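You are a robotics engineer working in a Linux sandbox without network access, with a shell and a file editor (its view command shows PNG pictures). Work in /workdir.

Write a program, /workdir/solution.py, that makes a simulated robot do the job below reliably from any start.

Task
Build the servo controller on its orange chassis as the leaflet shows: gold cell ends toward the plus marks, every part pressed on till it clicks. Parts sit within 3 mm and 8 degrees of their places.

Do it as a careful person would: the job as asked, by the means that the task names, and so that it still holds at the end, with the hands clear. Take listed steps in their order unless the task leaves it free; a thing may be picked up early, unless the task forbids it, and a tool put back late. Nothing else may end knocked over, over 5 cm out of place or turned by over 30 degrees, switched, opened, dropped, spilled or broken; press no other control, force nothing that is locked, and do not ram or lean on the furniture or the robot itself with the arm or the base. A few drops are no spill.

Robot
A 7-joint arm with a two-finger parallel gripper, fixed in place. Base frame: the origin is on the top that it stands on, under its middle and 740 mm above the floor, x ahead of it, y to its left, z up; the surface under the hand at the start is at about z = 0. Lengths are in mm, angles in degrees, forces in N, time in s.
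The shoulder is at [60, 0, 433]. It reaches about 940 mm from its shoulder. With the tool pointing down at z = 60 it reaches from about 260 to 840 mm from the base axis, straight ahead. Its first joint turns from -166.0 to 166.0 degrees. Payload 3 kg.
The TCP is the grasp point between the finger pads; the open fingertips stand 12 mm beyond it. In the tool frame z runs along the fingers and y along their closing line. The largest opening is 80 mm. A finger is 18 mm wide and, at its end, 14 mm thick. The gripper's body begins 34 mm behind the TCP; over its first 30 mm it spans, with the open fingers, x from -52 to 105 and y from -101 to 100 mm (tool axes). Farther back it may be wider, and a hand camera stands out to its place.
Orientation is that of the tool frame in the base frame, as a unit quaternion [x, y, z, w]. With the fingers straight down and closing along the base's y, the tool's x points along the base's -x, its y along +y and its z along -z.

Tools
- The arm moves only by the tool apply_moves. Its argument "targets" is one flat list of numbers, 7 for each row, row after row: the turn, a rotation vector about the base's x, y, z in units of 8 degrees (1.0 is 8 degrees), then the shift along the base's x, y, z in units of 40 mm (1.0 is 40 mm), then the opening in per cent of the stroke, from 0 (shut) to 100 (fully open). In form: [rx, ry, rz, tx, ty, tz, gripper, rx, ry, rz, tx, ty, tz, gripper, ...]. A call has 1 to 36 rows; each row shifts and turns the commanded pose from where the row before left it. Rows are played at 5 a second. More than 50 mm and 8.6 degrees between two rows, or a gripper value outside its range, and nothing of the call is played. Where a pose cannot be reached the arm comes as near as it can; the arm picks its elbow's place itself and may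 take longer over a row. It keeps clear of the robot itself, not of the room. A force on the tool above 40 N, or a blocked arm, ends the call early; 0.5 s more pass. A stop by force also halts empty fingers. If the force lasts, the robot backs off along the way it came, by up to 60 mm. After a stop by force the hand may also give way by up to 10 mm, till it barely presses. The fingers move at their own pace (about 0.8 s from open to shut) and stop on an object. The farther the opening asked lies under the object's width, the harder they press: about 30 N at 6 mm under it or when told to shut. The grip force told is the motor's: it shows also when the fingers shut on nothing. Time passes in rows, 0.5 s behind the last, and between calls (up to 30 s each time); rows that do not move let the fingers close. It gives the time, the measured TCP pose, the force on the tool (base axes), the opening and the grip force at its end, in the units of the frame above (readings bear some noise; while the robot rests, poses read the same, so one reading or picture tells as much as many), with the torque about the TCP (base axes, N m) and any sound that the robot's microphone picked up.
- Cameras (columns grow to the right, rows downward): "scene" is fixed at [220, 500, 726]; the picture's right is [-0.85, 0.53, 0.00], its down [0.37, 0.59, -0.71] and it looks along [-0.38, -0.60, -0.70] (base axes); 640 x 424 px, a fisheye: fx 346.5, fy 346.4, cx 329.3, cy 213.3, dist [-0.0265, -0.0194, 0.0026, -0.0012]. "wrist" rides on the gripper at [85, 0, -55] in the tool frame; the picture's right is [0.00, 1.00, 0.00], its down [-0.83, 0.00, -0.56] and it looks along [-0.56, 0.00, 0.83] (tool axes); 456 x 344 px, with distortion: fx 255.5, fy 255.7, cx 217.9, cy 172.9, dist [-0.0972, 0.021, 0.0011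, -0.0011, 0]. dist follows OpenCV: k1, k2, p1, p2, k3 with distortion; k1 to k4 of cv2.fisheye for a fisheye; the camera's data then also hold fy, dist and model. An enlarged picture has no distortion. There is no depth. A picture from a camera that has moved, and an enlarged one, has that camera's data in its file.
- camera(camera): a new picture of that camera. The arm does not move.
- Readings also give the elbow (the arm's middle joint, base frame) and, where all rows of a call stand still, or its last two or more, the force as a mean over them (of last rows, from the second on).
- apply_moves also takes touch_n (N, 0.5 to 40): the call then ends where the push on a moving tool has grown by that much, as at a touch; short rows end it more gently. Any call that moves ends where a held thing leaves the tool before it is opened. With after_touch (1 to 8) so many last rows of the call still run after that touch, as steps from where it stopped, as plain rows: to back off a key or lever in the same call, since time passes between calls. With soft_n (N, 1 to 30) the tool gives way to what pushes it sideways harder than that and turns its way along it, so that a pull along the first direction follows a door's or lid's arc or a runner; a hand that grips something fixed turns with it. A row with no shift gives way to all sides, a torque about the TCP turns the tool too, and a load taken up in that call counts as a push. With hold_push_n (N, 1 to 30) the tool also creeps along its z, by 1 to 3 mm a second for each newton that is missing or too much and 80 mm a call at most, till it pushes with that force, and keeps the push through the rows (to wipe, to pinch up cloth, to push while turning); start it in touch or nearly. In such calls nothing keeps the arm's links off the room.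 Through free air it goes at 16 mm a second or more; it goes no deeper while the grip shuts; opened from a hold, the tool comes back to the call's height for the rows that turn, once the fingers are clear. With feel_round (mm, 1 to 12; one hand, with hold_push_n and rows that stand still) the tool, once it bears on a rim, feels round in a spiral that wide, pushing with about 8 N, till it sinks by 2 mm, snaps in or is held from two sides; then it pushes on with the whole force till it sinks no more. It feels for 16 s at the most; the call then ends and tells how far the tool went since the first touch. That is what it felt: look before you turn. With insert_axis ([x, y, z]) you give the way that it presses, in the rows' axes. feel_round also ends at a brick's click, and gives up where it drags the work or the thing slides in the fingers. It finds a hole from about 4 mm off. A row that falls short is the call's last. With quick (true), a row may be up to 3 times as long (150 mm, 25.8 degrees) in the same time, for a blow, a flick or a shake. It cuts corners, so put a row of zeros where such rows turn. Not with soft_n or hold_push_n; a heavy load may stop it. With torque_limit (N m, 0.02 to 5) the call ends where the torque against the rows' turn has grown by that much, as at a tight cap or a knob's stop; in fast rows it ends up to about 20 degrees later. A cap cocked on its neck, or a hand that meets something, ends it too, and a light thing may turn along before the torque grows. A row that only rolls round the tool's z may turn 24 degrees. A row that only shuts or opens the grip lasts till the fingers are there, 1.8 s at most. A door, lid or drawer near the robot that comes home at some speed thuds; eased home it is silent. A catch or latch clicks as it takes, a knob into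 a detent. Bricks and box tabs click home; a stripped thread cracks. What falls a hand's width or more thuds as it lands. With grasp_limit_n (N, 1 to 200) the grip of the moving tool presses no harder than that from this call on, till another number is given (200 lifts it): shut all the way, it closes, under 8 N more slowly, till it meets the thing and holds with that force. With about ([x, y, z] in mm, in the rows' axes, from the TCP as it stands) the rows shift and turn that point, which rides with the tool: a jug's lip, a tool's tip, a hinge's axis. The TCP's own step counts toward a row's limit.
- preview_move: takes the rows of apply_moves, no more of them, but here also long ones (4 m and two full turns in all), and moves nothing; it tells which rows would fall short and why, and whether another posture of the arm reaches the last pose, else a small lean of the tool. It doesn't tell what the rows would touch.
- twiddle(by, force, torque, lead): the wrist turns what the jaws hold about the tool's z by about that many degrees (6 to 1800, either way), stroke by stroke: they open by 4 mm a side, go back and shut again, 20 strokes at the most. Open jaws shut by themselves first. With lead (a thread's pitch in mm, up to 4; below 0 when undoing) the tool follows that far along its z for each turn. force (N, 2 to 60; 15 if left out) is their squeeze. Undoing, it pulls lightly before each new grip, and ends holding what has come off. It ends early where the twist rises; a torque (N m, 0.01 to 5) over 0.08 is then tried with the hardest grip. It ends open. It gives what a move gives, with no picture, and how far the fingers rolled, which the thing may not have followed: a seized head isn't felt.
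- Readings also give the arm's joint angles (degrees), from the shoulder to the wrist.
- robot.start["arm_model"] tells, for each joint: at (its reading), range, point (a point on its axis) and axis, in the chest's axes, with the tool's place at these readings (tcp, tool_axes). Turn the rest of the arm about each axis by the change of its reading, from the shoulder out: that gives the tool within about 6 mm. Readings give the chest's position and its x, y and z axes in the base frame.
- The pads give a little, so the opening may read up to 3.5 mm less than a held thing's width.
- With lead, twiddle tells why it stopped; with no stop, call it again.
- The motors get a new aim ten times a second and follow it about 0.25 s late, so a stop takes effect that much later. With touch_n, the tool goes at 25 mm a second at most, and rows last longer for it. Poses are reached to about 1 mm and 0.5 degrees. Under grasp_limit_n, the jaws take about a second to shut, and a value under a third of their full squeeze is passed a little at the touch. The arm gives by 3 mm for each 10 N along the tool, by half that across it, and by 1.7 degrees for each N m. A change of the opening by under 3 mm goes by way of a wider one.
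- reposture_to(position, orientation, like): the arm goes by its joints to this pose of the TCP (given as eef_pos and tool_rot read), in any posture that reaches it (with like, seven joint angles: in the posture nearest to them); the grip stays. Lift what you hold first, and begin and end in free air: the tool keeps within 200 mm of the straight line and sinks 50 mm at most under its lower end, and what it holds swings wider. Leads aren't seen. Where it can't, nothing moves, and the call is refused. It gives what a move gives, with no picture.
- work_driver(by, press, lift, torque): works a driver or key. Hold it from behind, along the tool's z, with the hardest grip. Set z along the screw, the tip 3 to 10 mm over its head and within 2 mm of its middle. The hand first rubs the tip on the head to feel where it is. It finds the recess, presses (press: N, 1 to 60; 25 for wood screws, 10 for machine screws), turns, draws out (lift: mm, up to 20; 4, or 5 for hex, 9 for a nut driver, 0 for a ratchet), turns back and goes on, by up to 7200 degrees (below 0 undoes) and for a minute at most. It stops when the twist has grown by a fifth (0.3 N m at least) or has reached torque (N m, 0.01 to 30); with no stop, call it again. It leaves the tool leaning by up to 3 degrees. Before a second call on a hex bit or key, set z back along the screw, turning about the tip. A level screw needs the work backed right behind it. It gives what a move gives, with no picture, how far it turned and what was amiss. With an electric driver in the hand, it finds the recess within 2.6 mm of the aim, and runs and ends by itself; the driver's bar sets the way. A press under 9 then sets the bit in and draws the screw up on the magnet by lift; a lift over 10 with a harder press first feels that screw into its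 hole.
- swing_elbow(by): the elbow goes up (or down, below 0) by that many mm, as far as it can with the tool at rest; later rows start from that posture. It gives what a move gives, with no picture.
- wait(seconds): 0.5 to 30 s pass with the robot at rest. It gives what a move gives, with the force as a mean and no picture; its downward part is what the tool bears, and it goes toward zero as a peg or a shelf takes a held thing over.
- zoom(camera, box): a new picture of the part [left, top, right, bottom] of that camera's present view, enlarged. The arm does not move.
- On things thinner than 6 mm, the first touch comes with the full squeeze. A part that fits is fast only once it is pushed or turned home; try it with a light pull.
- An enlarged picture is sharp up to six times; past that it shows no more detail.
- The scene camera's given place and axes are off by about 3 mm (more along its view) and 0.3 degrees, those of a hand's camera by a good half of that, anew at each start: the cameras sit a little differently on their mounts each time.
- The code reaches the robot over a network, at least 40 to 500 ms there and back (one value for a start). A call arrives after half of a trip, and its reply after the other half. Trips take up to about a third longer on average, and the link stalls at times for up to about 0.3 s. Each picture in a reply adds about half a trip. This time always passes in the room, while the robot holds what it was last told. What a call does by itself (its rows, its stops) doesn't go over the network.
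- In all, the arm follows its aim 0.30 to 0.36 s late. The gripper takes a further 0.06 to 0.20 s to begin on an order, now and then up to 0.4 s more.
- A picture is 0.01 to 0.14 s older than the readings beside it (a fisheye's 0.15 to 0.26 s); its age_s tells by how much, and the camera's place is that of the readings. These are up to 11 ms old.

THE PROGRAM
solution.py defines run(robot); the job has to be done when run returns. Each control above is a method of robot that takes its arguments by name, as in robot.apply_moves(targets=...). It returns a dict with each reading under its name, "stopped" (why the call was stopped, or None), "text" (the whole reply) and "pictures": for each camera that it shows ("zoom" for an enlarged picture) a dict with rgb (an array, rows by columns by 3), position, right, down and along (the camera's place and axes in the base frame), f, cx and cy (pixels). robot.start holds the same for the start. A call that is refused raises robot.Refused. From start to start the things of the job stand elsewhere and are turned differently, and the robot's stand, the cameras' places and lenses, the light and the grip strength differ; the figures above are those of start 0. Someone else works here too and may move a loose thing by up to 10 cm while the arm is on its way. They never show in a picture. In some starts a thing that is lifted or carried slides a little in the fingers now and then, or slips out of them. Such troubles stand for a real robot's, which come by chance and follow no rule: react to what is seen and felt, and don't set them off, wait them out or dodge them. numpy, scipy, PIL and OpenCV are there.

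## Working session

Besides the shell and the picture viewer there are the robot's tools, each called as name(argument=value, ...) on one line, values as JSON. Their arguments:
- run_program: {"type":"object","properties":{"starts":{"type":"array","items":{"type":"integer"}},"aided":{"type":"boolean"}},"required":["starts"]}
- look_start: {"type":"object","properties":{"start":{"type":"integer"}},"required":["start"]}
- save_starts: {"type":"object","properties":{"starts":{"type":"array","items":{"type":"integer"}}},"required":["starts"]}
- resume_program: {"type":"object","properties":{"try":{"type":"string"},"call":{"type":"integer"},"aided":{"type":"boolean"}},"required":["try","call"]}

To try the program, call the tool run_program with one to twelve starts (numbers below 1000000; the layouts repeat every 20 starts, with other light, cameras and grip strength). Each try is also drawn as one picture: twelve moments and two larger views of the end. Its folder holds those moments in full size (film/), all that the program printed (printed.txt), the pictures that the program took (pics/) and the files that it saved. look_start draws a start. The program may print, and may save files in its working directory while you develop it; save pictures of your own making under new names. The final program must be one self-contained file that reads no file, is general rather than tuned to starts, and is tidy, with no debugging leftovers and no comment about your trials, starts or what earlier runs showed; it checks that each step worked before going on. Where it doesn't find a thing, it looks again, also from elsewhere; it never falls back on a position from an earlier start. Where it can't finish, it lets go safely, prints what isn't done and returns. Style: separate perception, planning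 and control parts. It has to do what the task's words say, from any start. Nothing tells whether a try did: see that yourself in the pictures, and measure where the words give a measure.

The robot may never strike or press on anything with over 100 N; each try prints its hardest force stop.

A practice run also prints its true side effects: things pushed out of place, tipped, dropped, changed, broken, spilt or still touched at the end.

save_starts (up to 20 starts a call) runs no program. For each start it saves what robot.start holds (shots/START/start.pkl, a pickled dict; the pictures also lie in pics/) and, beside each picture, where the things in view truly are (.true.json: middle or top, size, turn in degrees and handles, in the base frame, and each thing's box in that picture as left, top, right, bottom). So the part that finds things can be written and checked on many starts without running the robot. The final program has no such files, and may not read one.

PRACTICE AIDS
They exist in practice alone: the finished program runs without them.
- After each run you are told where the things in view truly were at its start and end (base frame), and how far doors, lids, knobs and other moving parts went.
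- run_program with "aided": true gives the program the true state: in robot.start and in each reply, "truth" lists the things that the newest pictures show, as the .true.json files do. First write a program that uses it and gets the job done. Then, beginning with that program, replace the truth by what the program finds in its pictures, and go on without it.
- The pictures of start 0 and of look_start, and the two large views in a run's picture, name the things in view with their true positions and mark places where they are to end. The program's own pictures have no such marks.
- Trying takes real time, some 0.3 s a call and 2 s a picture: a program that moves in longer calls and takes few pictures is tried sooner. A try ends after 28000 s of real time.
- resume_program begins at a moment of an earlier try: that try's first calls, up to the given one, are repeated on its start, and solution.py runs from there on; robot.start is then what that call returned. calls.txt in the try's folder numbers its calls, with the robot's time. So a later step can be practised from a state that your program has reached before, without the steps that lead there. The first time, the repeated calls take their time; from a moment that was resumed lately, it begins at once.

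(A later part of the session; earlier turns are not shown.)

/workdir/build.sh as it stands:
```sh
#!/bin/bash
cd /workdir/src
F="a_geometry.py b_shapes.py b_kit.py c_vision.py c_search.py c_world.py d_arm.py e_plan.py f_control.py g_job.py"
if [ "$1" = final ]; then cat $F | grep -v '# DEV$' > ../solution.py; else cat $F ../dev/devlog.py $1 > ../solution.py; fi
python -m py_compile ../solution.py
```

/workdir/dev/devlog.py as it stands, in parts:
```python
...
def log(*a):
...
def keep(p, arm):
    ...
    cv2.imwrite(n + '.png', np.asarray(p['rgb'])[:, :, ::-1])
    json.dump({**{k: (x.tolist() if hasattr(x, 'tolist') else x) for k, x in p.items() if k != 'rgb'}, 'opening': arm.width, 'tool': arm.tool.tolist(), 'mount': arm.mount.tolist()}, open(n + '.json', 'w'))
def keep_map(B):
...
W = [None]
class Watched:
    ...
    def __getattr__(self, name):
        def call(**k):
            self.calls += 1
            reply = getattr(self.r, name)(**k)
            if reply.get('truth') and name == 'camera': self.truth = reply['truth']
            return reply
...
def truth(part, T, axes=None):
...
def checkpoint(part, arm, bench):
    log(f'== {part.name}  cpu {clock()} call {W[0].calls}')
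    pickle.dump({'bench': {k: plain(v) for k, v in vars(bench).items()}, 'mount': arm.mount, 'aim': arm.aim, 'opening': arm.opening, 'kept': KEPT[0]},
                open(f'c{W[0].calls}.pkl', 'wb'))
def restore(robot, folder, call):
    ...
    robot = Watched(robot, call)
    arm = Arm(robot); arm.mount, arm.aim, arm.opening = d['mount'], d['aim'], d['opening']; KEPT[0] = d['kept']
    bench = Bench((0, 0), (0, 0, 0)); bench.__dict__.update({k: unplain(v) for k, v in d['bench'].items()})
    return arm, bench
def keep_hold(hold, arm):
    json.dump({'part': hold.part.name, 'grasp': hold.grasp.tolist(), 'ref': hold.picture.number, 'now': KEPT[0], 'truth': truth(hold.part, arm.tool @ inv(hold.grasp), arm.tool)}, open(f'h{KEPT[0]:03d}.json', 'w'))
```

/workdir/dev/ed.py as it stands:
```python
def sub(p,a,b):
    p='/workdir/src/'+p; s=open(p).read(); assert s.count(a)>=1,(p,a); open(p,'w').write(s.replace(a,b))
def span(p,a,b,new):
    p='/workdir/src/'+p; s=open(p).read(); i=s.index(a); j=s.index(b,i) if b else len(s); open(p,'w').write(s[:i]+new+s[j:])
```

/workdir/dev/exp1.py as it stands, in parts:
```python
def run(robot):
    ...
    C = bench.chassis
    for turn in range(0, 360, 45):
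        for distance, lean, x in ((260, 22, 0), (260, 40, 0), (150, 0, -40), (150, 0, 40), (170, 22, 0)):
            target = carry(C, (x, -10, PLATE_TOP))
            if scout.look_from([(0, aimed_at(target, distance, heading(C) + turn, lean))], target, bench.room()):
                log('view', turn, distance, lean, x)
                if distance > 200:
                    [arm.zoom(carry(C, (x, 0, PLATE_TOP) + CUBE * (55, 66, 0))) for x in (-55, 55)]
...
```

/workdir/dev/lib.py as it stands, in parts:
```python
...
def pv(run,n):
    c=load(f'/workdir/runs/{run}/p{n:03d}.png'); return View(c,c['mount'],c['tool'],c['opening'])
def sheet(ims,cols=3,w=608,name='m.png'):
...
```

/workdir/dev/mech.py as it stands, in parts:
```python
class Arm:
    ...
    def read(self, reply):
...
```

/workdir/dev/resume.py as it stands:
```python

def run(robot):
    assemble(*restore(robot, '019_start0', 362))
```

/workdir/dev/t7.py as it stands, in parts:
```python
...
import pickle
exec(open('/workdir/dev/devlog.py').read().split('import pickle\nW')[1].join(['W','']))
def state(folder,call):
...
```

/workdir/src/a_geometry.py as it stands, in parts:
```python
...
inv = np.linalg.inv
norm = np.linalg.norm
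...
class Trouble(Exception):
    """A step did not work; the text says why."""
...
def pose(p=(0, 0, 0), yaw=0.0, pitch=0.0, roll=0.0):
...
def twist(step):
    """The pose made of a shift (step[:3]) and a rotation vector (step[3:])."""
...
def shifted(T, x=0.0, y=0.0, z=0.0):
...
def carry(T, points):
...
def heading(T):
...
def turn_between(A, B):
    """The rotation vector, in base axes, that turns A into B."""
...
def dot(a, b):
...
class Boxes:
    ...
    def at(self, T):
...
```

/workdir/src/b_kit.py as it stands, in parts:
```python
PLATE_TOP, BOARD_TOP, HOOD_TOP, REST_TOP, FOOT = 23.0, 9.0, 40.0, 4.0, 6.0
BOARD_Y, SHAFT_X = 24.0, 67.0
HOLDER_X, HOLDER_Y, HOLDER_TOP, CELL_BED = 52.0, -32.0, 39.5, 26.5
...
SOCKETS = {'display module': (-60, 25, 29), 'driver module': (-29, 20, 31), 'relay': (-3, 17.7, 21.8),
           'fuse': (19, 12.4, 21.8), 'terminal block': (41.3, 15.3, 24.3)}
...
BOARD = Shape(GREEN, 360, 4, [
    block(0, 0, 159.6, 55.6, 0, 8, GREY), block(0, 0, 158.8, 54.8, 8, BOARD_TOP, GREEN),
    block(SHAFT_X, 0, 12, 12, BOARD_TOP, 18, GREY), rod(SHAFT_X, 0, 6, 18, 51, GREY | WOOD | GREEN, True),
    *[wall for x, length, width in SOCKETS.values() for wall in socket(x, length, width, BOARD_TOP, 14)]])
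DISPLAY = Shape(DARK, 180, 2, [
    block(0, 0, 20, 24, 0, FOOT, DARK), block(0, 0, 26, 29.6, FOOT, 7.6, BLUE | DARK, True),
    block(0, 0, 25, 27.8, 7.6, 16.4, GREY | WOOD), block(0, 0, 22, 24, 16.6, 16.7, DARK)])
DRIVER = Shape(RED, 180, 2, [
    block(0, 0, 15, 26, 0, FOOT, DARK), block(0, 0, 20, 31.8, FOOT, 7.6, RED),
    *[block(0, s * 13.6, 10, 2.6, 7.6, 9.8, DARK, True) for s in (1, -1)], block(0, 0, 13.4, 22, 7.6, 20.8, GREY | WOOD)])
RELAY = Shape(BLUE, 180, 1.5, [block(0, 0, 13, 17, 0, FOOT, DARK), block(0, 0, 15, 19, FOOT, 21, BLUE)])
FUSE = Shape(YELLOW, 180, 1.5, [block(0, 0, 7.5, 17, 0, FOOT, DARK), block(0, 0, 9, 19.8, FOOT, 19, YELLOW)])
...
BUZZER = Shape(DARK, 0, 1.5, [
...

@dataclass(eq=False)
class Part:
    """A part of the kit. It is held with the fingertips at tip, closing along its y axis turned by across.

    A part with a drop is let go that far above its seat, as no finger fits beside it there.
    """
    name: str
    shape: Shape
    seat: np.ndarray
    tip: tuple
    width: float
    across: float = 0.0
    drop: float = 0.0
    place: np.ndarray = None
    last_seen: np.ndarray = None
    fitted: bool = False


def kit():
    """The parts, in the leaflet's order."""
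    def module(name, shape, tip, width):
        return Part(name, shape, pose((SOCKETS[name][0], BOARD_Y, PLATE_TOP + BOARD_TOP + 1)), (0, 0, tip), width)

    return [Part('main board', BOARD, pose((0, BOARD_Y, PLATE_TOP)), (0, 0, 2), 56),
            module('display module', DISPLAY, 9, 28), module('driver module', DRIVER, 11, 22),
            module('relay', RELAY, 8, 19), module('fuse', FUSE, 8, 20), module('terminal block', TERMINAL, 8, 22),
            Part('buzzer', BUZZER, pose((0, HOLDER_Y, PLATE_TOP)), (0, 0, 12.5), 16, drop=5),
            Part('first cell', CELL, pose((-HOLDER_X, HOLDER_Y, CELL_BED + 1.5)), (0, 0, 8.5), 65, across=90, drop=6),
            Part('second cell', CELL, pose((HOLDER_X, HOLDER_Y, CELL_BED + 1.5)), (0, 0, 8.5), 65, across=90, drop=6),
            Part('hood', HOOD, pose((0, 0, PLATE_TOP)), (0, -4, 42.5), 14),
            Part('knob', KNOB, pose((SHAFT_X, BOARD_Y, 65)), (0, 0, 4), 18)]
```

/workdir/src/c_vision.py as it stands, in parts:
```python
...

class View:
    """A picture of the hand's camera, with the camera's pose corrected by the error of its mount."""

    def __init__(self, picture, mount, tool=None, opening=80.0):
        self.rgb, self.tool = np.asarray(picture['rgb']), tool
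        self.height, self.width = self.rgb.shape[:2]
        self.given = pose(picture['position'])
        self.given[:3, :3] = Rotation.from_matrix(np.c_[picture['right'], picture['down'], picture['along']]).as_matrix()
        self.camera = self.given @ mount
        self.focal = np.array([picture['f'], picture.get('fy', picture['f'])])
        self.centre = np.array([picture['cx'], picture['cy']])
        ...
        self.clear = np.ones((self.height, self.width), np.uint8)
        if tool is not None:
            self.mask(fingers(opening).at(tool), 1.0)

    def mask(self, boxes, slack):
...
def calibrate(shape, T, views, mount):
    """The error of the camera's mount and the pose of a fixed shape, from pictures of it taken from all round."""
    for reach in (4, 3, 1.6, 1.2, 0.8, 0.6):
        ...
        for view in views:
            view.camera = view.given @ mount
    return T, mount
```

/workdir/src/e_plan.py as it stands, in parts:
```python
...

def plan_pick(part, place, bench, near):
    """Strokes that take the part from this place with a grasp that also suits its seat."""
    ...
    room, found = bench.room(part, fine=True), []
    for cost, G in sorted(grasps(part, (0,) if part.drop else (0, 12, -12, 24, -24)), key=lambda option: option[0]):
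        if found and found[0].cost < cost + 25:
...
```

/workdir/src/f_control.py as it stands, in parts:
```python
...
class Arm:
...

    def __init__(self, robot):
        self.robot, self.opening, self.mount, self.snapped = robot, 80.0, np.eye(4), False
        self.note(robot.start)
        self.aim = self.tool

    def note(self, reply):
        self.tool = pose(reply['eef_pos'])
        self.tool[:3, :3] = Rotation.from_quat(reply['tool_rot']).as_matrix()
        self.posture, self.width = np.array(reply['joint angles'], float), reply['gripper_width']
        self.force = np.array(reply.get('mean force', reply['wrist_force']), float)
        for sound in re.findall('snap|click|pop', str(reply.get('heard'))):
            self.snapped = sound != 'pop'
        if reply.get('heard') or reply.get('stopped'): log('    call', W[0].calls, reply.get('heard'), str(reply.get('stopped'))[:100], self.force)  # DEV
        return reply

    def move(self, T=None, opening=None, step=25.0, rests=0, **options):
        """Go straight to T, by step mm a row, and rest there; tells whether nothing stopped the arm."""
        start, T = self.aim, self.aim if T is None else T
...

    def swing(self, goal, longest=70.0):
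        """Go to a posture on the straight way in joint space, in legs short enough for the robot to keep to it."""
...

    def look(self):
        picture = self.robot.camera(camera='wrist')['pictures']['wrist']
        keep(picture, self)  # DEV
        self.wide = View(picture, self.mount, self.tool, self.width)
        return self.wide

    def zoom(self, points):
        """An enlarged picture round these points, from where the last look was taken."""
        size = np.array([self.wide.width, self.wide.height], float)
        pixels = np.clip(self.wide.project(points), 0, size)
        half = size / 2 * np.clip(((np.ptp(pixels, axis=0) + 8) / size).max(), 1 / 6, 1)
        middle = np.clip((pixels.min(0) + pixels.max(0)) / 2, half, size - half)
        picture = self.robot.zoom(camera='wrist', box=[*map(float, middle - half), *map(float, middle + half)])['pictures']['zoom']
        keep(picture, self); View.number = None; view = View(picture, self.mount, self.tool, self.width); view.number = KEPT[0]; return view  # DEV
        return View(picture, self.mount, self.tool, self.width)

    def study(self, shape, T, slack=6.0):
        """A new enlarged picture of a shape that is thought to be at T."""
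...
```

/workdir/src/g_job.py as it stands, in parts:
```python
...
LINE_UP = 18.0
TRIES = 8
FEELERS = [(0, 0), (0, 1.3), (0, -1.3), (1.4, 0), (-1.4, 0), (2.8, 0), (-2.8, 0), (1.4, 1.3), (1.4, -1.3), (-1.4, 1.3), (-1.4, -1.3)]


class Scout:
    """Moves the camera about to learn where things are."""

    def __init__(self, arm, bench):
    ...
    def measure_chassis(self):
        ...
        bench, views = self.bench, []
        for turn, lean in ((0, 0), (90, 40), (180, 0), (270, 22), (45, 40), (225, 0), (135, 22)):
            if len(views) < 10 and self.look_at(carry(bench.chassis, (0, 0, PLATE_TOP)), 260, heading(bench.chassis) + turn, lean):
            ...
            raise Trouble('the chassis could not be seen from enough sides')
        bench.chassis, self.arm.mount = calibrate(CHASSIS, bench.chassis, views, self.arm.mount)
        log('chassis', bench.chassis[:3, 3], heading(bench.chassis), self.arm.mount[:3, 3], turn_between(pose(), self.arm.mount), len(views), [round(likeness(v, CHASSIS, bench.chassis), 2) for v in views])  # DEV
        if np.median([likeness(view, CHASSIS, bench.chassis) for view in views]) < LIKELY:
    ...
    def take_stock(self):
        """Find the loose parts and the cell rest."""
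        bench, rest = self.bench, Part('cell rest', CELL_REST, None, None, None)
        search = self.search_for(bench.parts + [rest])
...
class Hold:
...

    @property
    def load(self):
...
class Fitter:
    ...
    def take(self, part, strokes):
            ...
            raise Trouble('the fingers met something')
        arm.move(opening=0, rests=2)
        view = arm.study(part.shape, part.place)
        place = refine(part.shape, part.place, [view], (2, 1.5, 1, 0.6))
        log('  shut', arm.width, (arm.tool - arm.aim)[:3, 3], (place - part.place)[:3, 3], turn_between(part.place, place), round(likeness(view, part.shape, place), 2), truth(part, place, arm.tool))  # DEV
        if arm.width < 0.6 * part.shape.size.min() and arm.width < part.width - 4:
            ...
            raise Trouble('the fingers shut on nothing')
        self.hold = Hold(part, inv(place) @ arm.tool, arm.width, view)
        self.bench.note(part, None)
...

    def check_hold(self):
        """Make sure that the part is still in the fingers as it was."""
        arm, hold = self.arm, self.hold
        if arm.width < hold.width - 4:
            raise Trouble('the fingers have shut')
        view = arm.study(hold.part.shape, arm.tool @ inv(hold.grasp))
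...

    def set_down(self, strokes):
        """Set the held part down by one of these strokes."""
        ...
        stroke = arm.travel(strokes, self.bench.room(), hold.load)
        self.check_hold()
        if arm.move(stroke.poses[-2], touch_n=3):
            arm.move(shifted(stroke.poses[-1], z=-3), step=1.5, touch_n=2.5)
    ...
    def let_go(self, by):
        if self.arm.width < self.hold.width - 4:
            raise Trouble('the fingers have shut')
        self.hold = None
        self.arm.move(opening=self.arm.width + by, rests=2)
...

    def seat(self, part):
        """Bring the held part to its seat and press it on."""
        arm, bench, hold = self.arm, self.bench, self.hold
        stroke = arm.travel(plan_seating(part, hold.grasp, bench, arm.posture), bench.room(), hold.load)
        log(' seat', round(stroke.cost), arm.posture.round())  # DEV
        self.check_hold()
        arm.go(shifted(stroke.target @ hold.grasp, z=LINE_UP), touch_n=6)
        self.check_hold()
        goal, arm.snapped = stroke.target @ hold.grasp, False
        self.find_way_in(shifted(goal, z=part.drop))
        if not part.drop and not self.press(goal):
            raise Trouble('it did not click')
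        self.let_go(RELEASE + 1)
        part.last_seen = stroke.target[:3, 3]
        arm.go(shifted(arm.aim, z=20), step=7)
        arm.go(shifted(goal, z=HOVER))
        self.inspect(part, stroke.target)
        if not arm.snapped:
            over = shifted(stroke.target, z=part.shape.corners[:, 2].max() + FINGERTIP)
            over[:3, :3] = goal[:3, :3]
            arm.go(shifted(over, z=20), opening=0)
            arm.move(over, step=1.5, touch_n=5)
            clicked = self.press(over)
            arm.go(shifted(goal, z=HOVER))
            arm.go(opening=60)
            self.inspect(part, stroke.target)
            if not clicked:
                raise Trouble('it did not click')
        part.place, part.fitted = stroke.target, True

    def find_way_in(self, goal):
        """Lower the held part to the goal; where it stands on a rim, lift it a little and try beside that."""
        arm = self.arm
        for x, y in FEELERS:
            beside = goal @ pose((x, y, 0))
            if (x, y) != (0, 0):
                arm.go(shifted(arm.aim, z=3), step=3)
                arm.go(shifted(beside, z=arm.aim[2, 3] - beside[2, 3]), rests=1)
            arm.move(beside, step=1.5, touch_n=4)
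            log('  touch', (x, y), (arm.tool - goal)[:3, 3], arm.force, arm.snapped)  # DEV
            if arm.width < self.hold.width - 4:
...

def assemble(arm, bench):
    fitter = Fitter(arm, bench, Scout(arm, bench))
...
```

```bash
cd /workdir; rm -rf src_bak2; cp -r src src_bak2; cd dev; cat > e1.py <<'EOF'
from ed import *
span('c_vision.py','class View:','        self.focal =','''class View:
    """A picture of the hand's camera, taken with the tool at this pose and the camera at this pose in the tool's frame."""

    def __init__(self, picture, tool, mount, opening):
        self.rgb, self.tool, self.camera = np.asarray(picture['rgb']), tool, tool @ mount
        self.height, self.width = self.rgb.shape[:2]
''')
sub('c_vision.py','''        if tool is not None:
            self.mask(fingers(opening).at(tool), 1.0)
''','''        self.mask(fingers(opening).at(tool), 1.0)
''')
sub('c_vision.py','view.camera = view.given @ mount','view.camera = view.tool @ mount')
sub('c_vision.py','''"""The error of the camera's mount and the pose of a fixed shape, from pictures of it taken from all round."""''','''"""The pose of a fixed shape and the camera's pose on the hand, from pictures taken from all round, near and far."""''')
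sub('d_arm.py','-34.4','-34.22')
span('f_control.py','    def __init__','    def move(','''    def __init__(self, robot):
        self.robot, self.opening, self.mount = robot, 80.0, TOOL_TO_CAMERA
        self.clicks, self.camera_biases = 0, []
        self.note(robot.start)
        self.aim = self.tool

    def note(self, reply):
        """Take in the readings of a reply. Clicks counts the parts that were heard to snap on, less those that popped off."""
        self.tool = pose(reply['eef_pos'])
        self.tool[:3, :3] = Rotation.from_quat(reply['tool_rot']).as_matrix()
        self.posture, self.width = np.array(reply['joint angles'], float), reply['gripper_width']
        self.force = np.array(reply.get('mean force', reply['wrist_force']), float)
        self.clicks += sum(-1 if sound == 'pop' else 1 for sound in re.findall('snap|click|pop', str(reply.get('heard'))))
        if reply.get('heard') or reply.get('stopped'): log('    call', W[0].calls, reply.get('heard'), str(reply.get('stopped'))[:100], self.force)  # DEV
        return reply

''')
sub('f_control.py','''    def swing(self''','''    def ease_down(self, level, most):
        """Step down to this level or till a click; tells whether that came before the tool bore with more than most newtons."""
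        clicks, unloaded = self.clicks, self.force[2]
        while self.tool[2, 3] > level + 0.5 and self.clicks == clicks:
            before = self.force[2] - unloaded  # DEV
            if self.force[2] - unloaded > most or self.aim[2, 3] < level - 0.4 * most - 2:
                return False
            if not self.move(shifted(self.aim, z=-0.9), rests=2):
                return False
            if self.clicks != clicks: log('   force before/after', round(before, 1), self.force, 'z', round(self.tool[2, 3] - level, 1))  # DEV
        return True

    def swing(self''')
span('f_control.py','    def look(self','    def zoom','''    def look(self):
        """A new picture. The camera's told pose is quieter than the tool's reading but has a steady bias, which is taken out."""
        picture = self.note(self.robot.camera(camera='wrist'))['pictures']['wrist']
        told = pose(picture['position'])
        told[:3, :3] = Rotation.from_matrix(np.c_[picture['right'], picture['down'], picture['along']]).as_matrix()
        tool = told @ inv(TOOL_TO_CAMERA)
        self.camera_biases.append([*(told - self.tool @ TOOL_TO_CAMERA)[:3, 3], *turn_between(self.tool, tool)])
        bias = np.mean(self.camera_biases, axis=0)
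        tool = pose(told[:3, 3]) @ twist(-bias) @ pose(-told[:3, 3]) @ tool
        self.wide = View(picture, tool, self.mount, self.width)
        keep(picture, self)  # DEV
        return self.wide

''')
span('f_control.py',"        picture = self.robot.zoom(",'    def study','''        reply = self.note(self.robot.zoom(camera='wrist', box=[*map(float, middle - half), *map(float, middle + half)]))
        keep(reply['pictures']['zoom'], self)  # DEV
        return View(reply['pictures']['zoom'], self.wide.tool, self.mount, self.width)

''')
span('g_job.py',"        for turn, lean in ((0, 0)","        bench.chassis, self.arm.mount =",'''        for turn in range(0, 360, 45):
            distance, lean = (150, 0) if turn % 90 else (260, 40)
            views += filter(None, [self.look_at(carry(bench.chassis, (0, -10, PLATE_TOP)), distance, heading(bench.chassis) + turn, lean)])
        if len(views) < 4:
            raise Trouble('the chassis could not be seen from enough sides')
''')
sub('g_job.py',"self.arm.mount[:3, 3], turn_between(pose(), self.arm.mount)","(self.arm.mount - TOOL_TO_CAMERA)[:3, 3], turn_between(TOOL_TO_CAMERA, self.arm.mount)")
span('g_job.py','FEELERS =','\n\nclass Scout','')
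span('g_job.py','@dataclass\nclass Hold','    @property','''@dataclass
class Hold:
    """A part in the fingers, with the tool's pose in the part's frame and the opening."""
    part: Part
    grasp: np.ndarray
    width: float

''')
sub('g_job.py','''        arm.move(opening=0, rests=2)
        view = arm.study(part.shape, part.place)
        place = refine(part.shape, part.place, [view], (2, 1.5, 1, 0.6))
''','''        arm.move(opening=0, rests=3, grasp_limit_n=6)
        arm.move(rests=3, grasp_limit_n=200)
        view = arm.study(part.shape, part.place)
        place = refine(part.shape, part.place, [view], (2, 1.5, 1, 0.6))
''')
sub('g_job.py',"Hold(part, inv(place) @ arm.tool, arm.width, view)","Hold(part, inv(place) @ view.tool, arm.width)")
sub('g_job.py',"truth(part, place, arm.tool))","truth(part, place, arm.tool), 'in tool', (inv(view.tool) @ place)[:3, 3], round(heading(inv(view.tool) @ place), 1))")
span('g_job.py','    def check_hold','    def set_down','''    def check_hold(self):
        if self.arm.width < self.hold.width - 4:
            raise Trouble('the fingers have shut')

''')
sub('g_job.py','''        if self.arm.width < self.hold.width - 4:
            raise Trouble('the fingers have shut')
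        self.hold = None''','''        self.check_hold()
        self.hold = None''')
span('g_job.py','    def seat(self','def assemble','''    def seat(self, part):
        """Lower the held part into its seat, let go of it there, and press it on."""
        arm, bench, hold = self.arm, self.bench, self.hold
        stroke = arm.travel(plan_seating(part, hold.grasp, bench, arm.posture), bench.room(), hold.load)
        log(' seat', round(stroke.cost), arm.posture.round())  # DEV
        goal, clicks = stroke.target @ hold.grasp, arm.clicks
        arm.go(shifted(goal, z=LINE_UP), touch_n=4)
        self.find_way_in(part, goal)
        self.let_go(RELEASE + 1)
        bench.note(part, stroke.target)
        arm.go(shifted(arm.aim, z=20), step=7)
        arm.go(shifted(goal, z=HOVER))
        if arm.clicks <= clicks and not self.press(part):
            raise Trouble('it did not click')
        part.fitted = True

    def find_way_in(self, part, goal):
        """Lower the held part till it is just over its seat; where it stands on a rim, lift it a little and try beside that."""
        arm, hole = self.arm, Hole()
        for _ in range(FEELERS):
            if arm.ease_down(goal[2, 3] + part.drop, 0.4 * part.push):
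                log('  in   ', (inv(goal) @ arm.tool)[:3, 3], arm.force)  # DEV
                return
            log('  touch', (inv(goal) @ arm.tool)[:3, 3], arm.force)  # DEV
            self.check_hold()
            hole.missed((arm.tool - goal)[:2, 3])
            above = arm.tool[2, 3] - goal[2, 3] + 2
            arm.go(shifted(arm.aim, z=goal[2, 3] + above - arm.aim[2, 3]))
            arm.go(shifted(goal, *hole.likeliest(), above), rests=2)
        raise Trouble('it found no way in')

    def press(self, part):
        """Press on a part that lies in its seat with the shut fingertips; tells whether it clicked."""
        arm, clicks = self.arm, self.arm.clicks
        arm.go(opening=0)
        stroke = arm.travel(plan_press(part, self.bench, arm.posture), self.bench.room())
        arm.go(shifted(stroke.poses[-1], z=part.drop + 2), step=12, rests=2, touch_n=4)
        arm.ease_down(stroke.poses[-1][2, 3] - 3, part.push)
        log('  press', (arm.tool - stroke.poses[-1])[:3, 3], arm.force, arm.clicks)  # DEV
        arm.go(stroke.poses[0])
        return arm.clicks > clicks


''')
sub('g_job.py','TRIES = 8\n','TRIES = 8\nFEELERS = 24\n')
sub('e_plan.py','''def plan_pick(''','''def plan_press(part, bench, near):
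    """Strokes that bring the shut fingertips straight down on the top of a part in its seat."""
    room, strokes = bench.room(part, fine=True), []
    for yaw, pitch in itertools.product(range(0, 360, 45), (0, 10, -10, 20, -20)):
        G = grasp_at(carry(pose(part.tip[:2] + (part.top,), yaw), (9 * np.sign(pitch), 0, 0)), yaw, pitch)
        poses = [shifted(part.place @ G, z=z) for z in (HOVER - 15, 30, 0)]
        strokes += clear_stroke(poses, 0, 0, room, 2 * abs(pitch) + 0.1 * norm(turn_between(link_frames(near)[0, 7], poses[0])), snug=0.2)
    return cheapest(strokes, bench.room(), near, wanted=3)


class Hole:
    """Where the way into a seat may lie, as chances on a grid round the place where it was thought to be."""
    OFFSETS = np.stack(np.meshgrid(*[np.arange(-4, 4.1, 0.2)] * 2), -1)

    def __init__(self):
        squares = dot(self.OFFSETS, self.OFFSETS)
        self.chances = np.exp(-squares / (2 * 0.5 ** 2)) + 0.06 * np.exp(-squares / (2 * 1.3 ** 2))

    def missed(self, offset):
        self.chances *= 1 - 0.85 * np.exp(-(norm(self.OFFSETS - offset, axis=-1) / 0.7) ** 4)

    def likeliest(self):
        return self.OFFSETS.reshape(-1, 2)[cv2.GaussianBlur(self.chances, (0, 0), 2).argmax()]


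def plan_pick(''')
span('b_kit.py','@dataclass(eq=False)',None,'''@dataclass(eq=False)
class Part:
    """A part of the kit.

    It is held with the fingertips at tip, closing along its y axis turned by across, and let go at the drop above its seat.
    It is then pressed on at the height top, with no more than the push: the board pops off if one of its ends is leant on.
    """
    name: str
    shape: Shape
    seat: np.ndarray
    tip: tuple
    width: float
    top: float
    push: float
    drop: float = 2.5
    across: float = 0.0
    place: np.ndarray = None
    last_seen: np.ndarray = None
    fitted: bool = False


def kit():
    """The parts, in the leaflet's order."""
    def module(name, shape, tip, width):
        seat = pose((SOCKETS[name][0], BOARD_Y, PLATE_TOP + BOARD_TOP + 1))
        return Part(name, shape, seat, (0, 0, tip), width, shape.size[2], push=6)

    def cell(name, x):
        return Part(name, CELL, pose((x, HOLDER_Y, CELL_BED + 1.5)), (0, 0, 8.5), 65, 18, push=18, drop=6.5, across=90)

    return [Part('main board', BOARD, pose((0, BOARD_Y, PLATE_TOP)), (0, 0, 2), 56, 14, push=12),
            module('display module', DISPLAY, 9, 28), module('driver module', DRIVER, 11, 22),
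            module('relay', RELAY, 8, 19), module('fuse', FUSE, 8, 20), module('terminal block', TERMINAL, 8, 22),
            Part('buzzer', BUZZER, pose((0, HOLDER_Y, PLATE_TOP)), (0, 0, 12.5), 16, 18, push=12, drop=5),
            cell('first cell', -HOLDER_X), cell('second cell', HOLDER_X),
            Part('hood', HOOD, pose((0, 0, PLATE_TOP)), (0, -4, 42.5), 14, 58, push=12),
            Part('knob', KNOB, pose((SHAFT_X, BOARD_Y, 65)), (0, 0, 4), 18, 16.8, push=6)]
''')
sub('g_job.py',"Part('cell rest', CELL_REST, None, None, None)","Part('cell rest', CELL_REST, *[None] * 5)")
sub('e_plan.py',"(0,) if part.drop else","(0,) if part.drop > 4 else")
EOF
python e1.py
python - <<'EOF'
p='/workdir/dev/devlog.py'; s=open(p).read()
s=s.replace("'tool': arm.tool.tolist(), 'mount'","'tool': arm.wide.tool.tolist(), 'mount'")
s=s.replace("'opening': arm.opening, 'kept'","'opening': arm.opening, 'clicks': arm.clicks, 'biases': arm.camera_biases, 'kept'")
s=s.replace("KEPT[0] = d['kept']","KEPT[0] = d['kept']; arm.clicks, arm.camera_biases = d['clicks'], d['biases']; arm.aim = arm.tool")
s=s[:s.index('def keep_hold')]
s=s.replace("""            self.calls += 1
            reply = getattr(self.r, name)(**k)
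""","""            self.calls += 1
            reply = getattr(self.r, name)(**k)
""")
open(p,'w').write(s)
p='/workdir/dev/lib.py'; s=open(p).read()
s=s.replace("return View(c,c['mount'],c['tool'],c['opening'])","return View(c,np.array(c['tool']),np.array(c['mount']),c['opening'])")
open(p,'w').write(s)
EOF
cd ..; grep -c REFUSED runs/021_start4/printed.txt; wc -l runs/021_start4/calls.txt; grep "==" runs/021_start4/printed.txt | tail -2; tail -5 runs/021_start4/calls.txt; grep -i -c refus runs/021_start4/calls.txt;  grep -i refus runs/021_start4/calls.txt | head -3; grep -n "snap" runs/021_start4/printed.txt | tail -1; python - <<'EOF'
import sys; sys.path.insert(0,'/workdir/dev')
from lib import *
for p in (10,-10): 
    G=grasp_at(carry(pose((0,0,0),0),(9*np.sign(p),0,0)),0,p); print(p, carry(G,[(9,0,12),(-9,0,12)]))
EOF
```

```text
2
779 runs/021_start4/calls.txt
[252] == hood  cpu 34 call 704
[264] == knob  cpu 35 call 733
775 926.5 s apply_moves
776 927.9 s apply_moves
777 929.6 s apply_moves
778 929.7 s camera
779 929.9 s zoom
0
297:[278]     call 776 snap None [ 2.6 -0.8  1.2]
10 [[ 0.14  0.    3.13]
 [17.86  0.   -0.  ]]
-10 [[-17.86   0.     0.  ]
 [ -0.14   0.     3.13]]
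```

```bash
cd /workdir; sed -i 's/(9 \* np.sign(pitch), 0, 0)), yaw, pitch)/(-9 * np.sign(pitch), 0, 0)), yaw, pitch)/' src/e_plan.py; python - <<'EOF'
p='/workdir/dev/devlog.py'; s=open(p).read()
s=s.replace("""            self.calls += 1
            reply = getattr(self.r, name)(**k)
""","""            reply = getattr(self.r, name)(**k)
            self.calls += 1
""")
open(p,'w').write(s)
EOF
./build.sh; grep -n "9 \* np.sign" src/e_plan.py
```

```text
100:        G = grasp_at(carry(pose(part.tip[:2] + (part.top,), yaw), (-9 * np.sign(pitch), 0, 0)), yaw, pitch)
```

run_program(starts=[4,2], aided=true)

```text
start 4: the program crashed; ended at 1 s after 2 calls; force stops 0; side effects: none; picture: runs/026_start4/film.png
truly, at the start (base frame, mm): main board middle [399.0, 218.0, 26.0], turned 83.0 degrees; display module middle [267.0, 389.0, 9.0], turned 118.0 degrees; driver module middle [279.0, 262.0, 11.0], turned 41.0 degrees; relay middle [407.0, 107.0, 11.0], turned 21.0 degrees; fuse middle [249.0, 217.0, 10.0], turned 117.0 degrees; terminal block middle [408.0, -14.0, 10.0], turned -34.0 degrees; buzzer middle [140.0, 270.0, 9.0], turned 61.0 degrees; lithium cell middle [195.0, -284.0, 9.0], turned 91.0 degrees; lithium cell middle [452.0, -180.0, 9.0], turned -122.0 degrees; controller hood middle [344.0, -194.0, 29.0], turned -92.0 degrees; knob middle [153.0, -248.0, 9.0], turned 151.0 degrees; servo controller leaflet middle [597.0, 45.0, 133.0], turned -90.0 degrees; cell rest middle [195.0, -130.0, 7.0], turned -90.0 degrees
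truly, at the end (base frame, mm): main board middle [399.0, 218.0, 26.0], turned 83.0 degrees; display module middle [267.0, 389.0, 9.0], turned 118.0 degrees; driver module middle [279.0, 262.0, 11.0], turned 41.0 degrees; relay middle [407.0, 107.0, 11.0], turned 21.0 degrees; fuse middle [249.0, 217.0, 10.0], turned 117.0 degrees; terminal block middle [408.0, -14.0, 10.0], turned -34.0 degrees; buzzer middle [140.0, 270.0, 9.0], turned 61.0 degrees; lithium cell middle [195.0, -284.0, 9.0], turned 91.0 degrees; lithium cell middle [452.0, -180.0, 9.0], turned -122.0 degrees; controller hood middle [344.0, -194.0, 29.0], turned -92.0 degrees; knob middle [153.0, -248.0, 9.0], turned 151.0 degrees; servo controller leaflet middle [597.0, 45.0, 133.0], turned -90.0 degrees; cell rest middle [195.0, -130.0, 7.0], turned -90.0 degrees
Traceback (most recent call last):
  File "solution.py", line 1613, in run
    scout.survey()
    ~~~~~~~~~~~~^^
  File "solution.py", line 1331, in survey
    bench.views.append(self.arm.look())
                       ~~~~~~~~~~~~~^^
  File "solution.py", line 1263, in look
    picture = self.note(self.robot.camera(camera='wrist'))['pictures']['wrist']
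              ~~~~~~~~~^^^^^^^^^^^^^^^^^^^^^^^^^^^^^^^^^^^
  File "solution.py", line 1185, in note
    self.tool = pose(reply['eef_pos'])
                     ~~~~~^^^^^^^^^^^
KeyError: 'eef_pos'

start 2: the program crashed; ended at 1 s after 2 calls; force stops 0; side effects: none; picture: runs/026_start2/film.png
truly, at the start (base frame, mm): main board middle [416.0, 228.0, 26.0], turned -88.0 degrees; display module middle [407.0, -95.0, 9.0], turned -50.0 degrees; driver module middle [365.0, 110.0, 11.0], turned -164.0 degrees; relay middle [174.0, 218.0, 11.0], turned 125.0 degrees; fuse middle [416.0, 32.0, 10.0], turned -106.0 degrees; terminal block middle [257.0, 125.0, 10.0], turned -77.0 degrees; lithium cell middle [289.0, -206.0, 9.0], turned -83.0 degrees; lithium cell middle [143.0, -351.0, 9.0], turned 71.0 degrees; controller hood middle [379.0, -408.0, 29.0], turned -120.0 degrees; knob middle [371.0, -171.0, 9.0], turned -163.0 degrees; servo controller leaflet middle [596.0, -77.0, 133.0], turned -90.0 degrees; cell rest middle [195.0, -230.0, 7.0], turned -90.0 degrees
truly, at the end (base frame, mm): main board middle [416.0, 228.0, 26.0], turned -88.0 degrees; display module middle [407.0, -95.0, 9.0], turned -50.0 degrees; driver module middle [365.0, 110.0, 11.0], turned -164.0 degrees; relay middle [174.0, 218.0, 11.0], turned 125.0 degrees; fuse middle [416.0, 32.0, 10.0], turned -106.0 degrees; terminal block middle [257.0, 125.0, 10.0], turned -77.0 degrees; lithium cell middle [289.0, -206.0, 9.0], turned -83.0 degrees; lithium cell middle [143.0, -351.0, 9.0], turned 71.0 degrees; controller hood middle [379.0, -408.0, 29.0], turned -120.0 degrees; knob middle [371.0, -171.0, 9.0], turned -163.0 degrees; servo controller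 leaflet middle [596.0, -77.0, 133.0], turned -90.0 degrees
Traceback (most recent call last):
  File "solution.py", line 1613, in run
    scout.survey()
    ~~~~~~~~~~~~^^
  File "solution.py", line 1331, in survey
    bench.views.append(self.arm.look())
                       ~~~~~~~~~~~~~^^
  File "solution.py", line 1263, in look
    picture = self.note(self.robot.camera(camera='wrist'))['pictures']['wrist']
              ~~~~~~~~~^^^^^^^^^^^^^^^^^^^^^^^^^^^^^^^^^^^
  File "solution.py", line 1185, in note
    self.tool = pose(reply['eef_pos'])
                     ~~~~~^^^^^^^^^^^
KeyError: 'eef_pos'
```

```bash
cd /workdir; ls; wc -l src/*.py; cat build.sh res.sh brief.sh; cat src/f_control.py
```

```text
__pycache__
brief.sh
build.sh
dev
m_scene.png
pics
res.sh
runs
shots
solution.py
src
src_bak1
src_bak2
start0
  131 src/a_geometry.py
   90 src/b_kit.py
  109 src/b_shapes.py
  167 src/c_search.py
  169 src/c_vision.py
  102 src/c_world.py
  180 src/d_arm.py
  219 src/e_plan.py
  120 src/f_control.py
  329 src/g_job.py
 1616 total
#!/bin/bash
cd /workdir/src
F="a_geometry.py b_shapes.py b_kit.py c_vision.py c_search.py c_world.py d_arm.py e_plan.py f_control.py g_job.py"
if [ "$1" = final ]; then cat $F | grep -v '# DEV$' > ../solution.py; else cat $F ../dev/devlog.py $1 > ../solution.py; fi
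python -m py_compile ../solution.py
#!/bin/bash
# res.sh folder call
printf "\ndef run(robot):\n    assemble(*restore(robot, '$1', $2))\n" > /workdir/dev/resume.py
/workdir/build.sh ../dev/resume.py
#!/bin/bash
# only the unusual lines of a run
for r in "$@"; do echo "#### $r"; grep -v -E '\]  hover 0\.[6-9]|\]   z .* 0\.[6-9][0-9]?$|\]  seat |plus|REFUSED|\] DEV|call [0-9]+ (None stopped in row [0-9]+: the force on the tool changed|snap )|touch \(0, 0\)|\]   push|\]   sits.* 0\.[6-9][0-9]? |\]   shut.* 0\.[6-9][0-9]? |found .* 0\.[7-9][0-9]? |^  |   hold' runs/$r/printed.txt | cut -c1-${W:-170} | awk '/\] == /{printf "%s%s ", (p?"":""), $3"@"$NF; p=1; next} {if(p)print ""; p=0; print}' | head -${N:-45}; echo; done


# ======================================================================================
# Control: the arm and its camera
# ======================================================================================

class Arm:
    """The robot's controls, with the pose that it was last told (aim) and what it reads."""

    def __init__(self, robot):
        self.robot, self.opening, self.mount = robot, 80.0, TOOL_TO_CAMERA
        self.clicks, self.camera_biases = 0, []
        self.note(robot.start)
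        self.aim = self.tool

    def note(self, reply):
        """Take in the readings of a reply. Clicks counts the parts that were heard to snap on, less those that popped off."""
        self.tool = pose(reply['eef_pos'])
        self.tool[:3, :3] = Rotation.from_quat(reply['tool_rot']).as_matrix()
        self.posture, self.width = np.array(reply['joint angles'], float), reply['gripper_width']
        self.force = np.array(reply.get('mean force', reply['wrist_force']), float)
        self.clicks += sum(-1 if sound == 'pop' else 1 for sound in re.findall('snap|click|pop', str(reply.get('heard'))))
        if reply.get('heard') or reply.get('stopped'): log('    call', W[0].calls, reply.get('heard'), str(reply.get('stopped'))[:100], self.force)  # DEV
        return reply

    def move(self, T=None, opening=None, step=25.0, rests=0, **options):
        """Go straight to T, by step mm a row, and rest there; tells whether nothing stopped the arm."""
        start, T = self.aim, self.aim if T is None else T
        self.opening = self.opening if opening is None else min(opening, 80.0)
        shift, turn, grip = T[:3, 3] - start[:3, 3], turn_between(start, T), self.opening / 0.8
        count = int(np.clip(np.ceil(max(norm(shift) / step, norm(turn) / 5)), 1, 36 - rests))
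        rows = [*turn / 8 / count, *shift / 40 / count, grip] * count + [0, 0, 0, 0, 0, 0, grip] * rests
        reply = self.note(self.robot.apply_moves(targets=[float(x) for x in rows], **options))
        self.aim = T
        if "on the row's line" in str(reply['stopped']):
            share = np.clip(dot(self.tool[:3, 3] - start[:3, 3], shift) / max(shift @ shift, 1e-6), 0, 1)
            self.aim = shifted(T, *(share - 1) * shift)
        elif reply['stopped'] or 'hold_push_n' in options or apart(self.tool, T) > 4 + 0.35 * norm(self.force):
            log('    short', (self.tool - T)[:3, 3], self.force)  # DEV
            self.aim = self.tool
            return False
        return not reply['stopped']

    def go(self, T=None, opening=None, **options):
        """A move that nothing should stop."""
        if not self.move(T, opening, **options):
            raise Trouble('the arm was stopped on its way')

    def ease_down(self, level, most):
        """Step down to this level or till a click; tells whether that came before the tool bore with more than most newtons."""
        clicks, unloaded = self.clicks, self.force[2]
        while self.tool[2, 3] > level + 0.5 and self.clicks == clicks:
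            before = self.force[2] - unloaded  # DEV
            if self.force[2] - unloaded > most or self.aim[2, 3] < level - 0.4 * most - 2:
                return False
            if not self.move(shifted(self.aim, z=-0.9), rests=2):
                return False
            if self.clicks != clicks: log('   force before/after', round(before, 1), self.force, 'z', round(self.tool[2, 3] - level, 1))  # DEV
        return True

    def swing(self, goal, longest=70.0):
        """Go to a posture on the straight way in joint space, in legs short enough for the robot to keep to it."""
        change = abs(goal - self.posture) * (1, 1, 1, 1, 1, 1, 0.55)
        for q in np.linspace(self.posture, goal, int(change.max() / longest) + 2)[1:]:
            T = link_frames(q)[0, 7]
            try:
                reply = self.note(self.robot.reposture_to(
                    position=T[:3, 3].tolist(), orientation=Rotation.from_matrix(T[:3, :3]).as_quat().tolist(), like=q.tolist()))
            except self.robot.Refused:
                log('REFUSED', longest, self.posture, q)  # DEV
                if longest > 10:
                    self.swing(q, longest / 3)
                elif not self.move(T):
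                    raise Trouble('the arm found no way')
                continue
            self.aim = self.tool if reply['stopped'] else T
            if reply['stopped']:
                raise Trouble(f'the arm was stopped: {reply["stopped"]}')
            if abs(q - self.posture).max() > 10: log('DEV', q, self.posture)  # DEV

    def travel(self, strokes, room, load=Boxes()):
        """Go to where the first of the strokes that can be got to begins, and return that stroke."""
        for stroke in strokes[:4]:
            if not len(load.frames) and self.opening > stroke.opening + 3:
                self.move(opening=stroke.opening)
            way = plan_way(self.posture, stroke.posture, HAND_BODY + fingers(self.width) + load, room)
            if way is not None:
                for posture in way:
                    self.swing(posture)
                if apart(self.aim, stroke.poses[0]) < 15:
                    return stroke
        raise Trouble('there is no clear way for the arm')

    def look(self):
        """A new picture. The camera's told pose is quieter than the tool's reading but has a steady bias, which is taken out."""
        picture = self.note(self.robot.camera(camera='wrist'))['pictures']['wrist']
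        told = pose(picture['position'])
        told[:3, :3] = Rotation.from_matrix(np.c_[picture['right'], picture['down'], picture['along']]).as_matrix()
        tool = told @ inv(TOOL_TO_CAMERA)
        self.camera_biases.append([*(told - self.tool @ TOOL_TO_CAMERA)[:3, 3], *turn_between(self.tool, tool)])
        bias = np.mean(self.camera_biases, axis=0)
        tool = pose(told[:3, 3]) @ twist(-bias) @ pose(-told[:3, 3]) @ tool
        self.wide = View(picture, tool, self.mount, self.width)
        keep(picture, self)  # DEV
        return self.wide

    def zoom(self, points):
        """An enlarged picture round these points, from where the last look was taken."""
        size = np.array([self.wide.width, self.wide.height], float)
        pixels = np.clip(self.wide.project(points), 0, size)
        half = size / 2 * np.clip(((np.ptp(pixels, axis=0) + 8) / size).max(), 1 / 6, 1)
        middle = np.clip((pixels.min(0) + pixels.max(0)) / 2, half, size - half)
        reply = self.note(self.robot.zoom(camera='wrist', box=[*map(float, middle - half), *map(float, middle + half)]))
        keep(reply['pictures']['zoom'], self)  # DEV
        return View(reply['pictures']['zoom'], self.wide.tool, self.mount, self.width)

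    def study(self, shape, T, slack=6.0):
        """A new enlarged picture of a shape that is thought to be at T."""
        self.look()
        return self.zoom(carry(T, shape.middle + (shape.size / 2 + slack) * CUBE))
```

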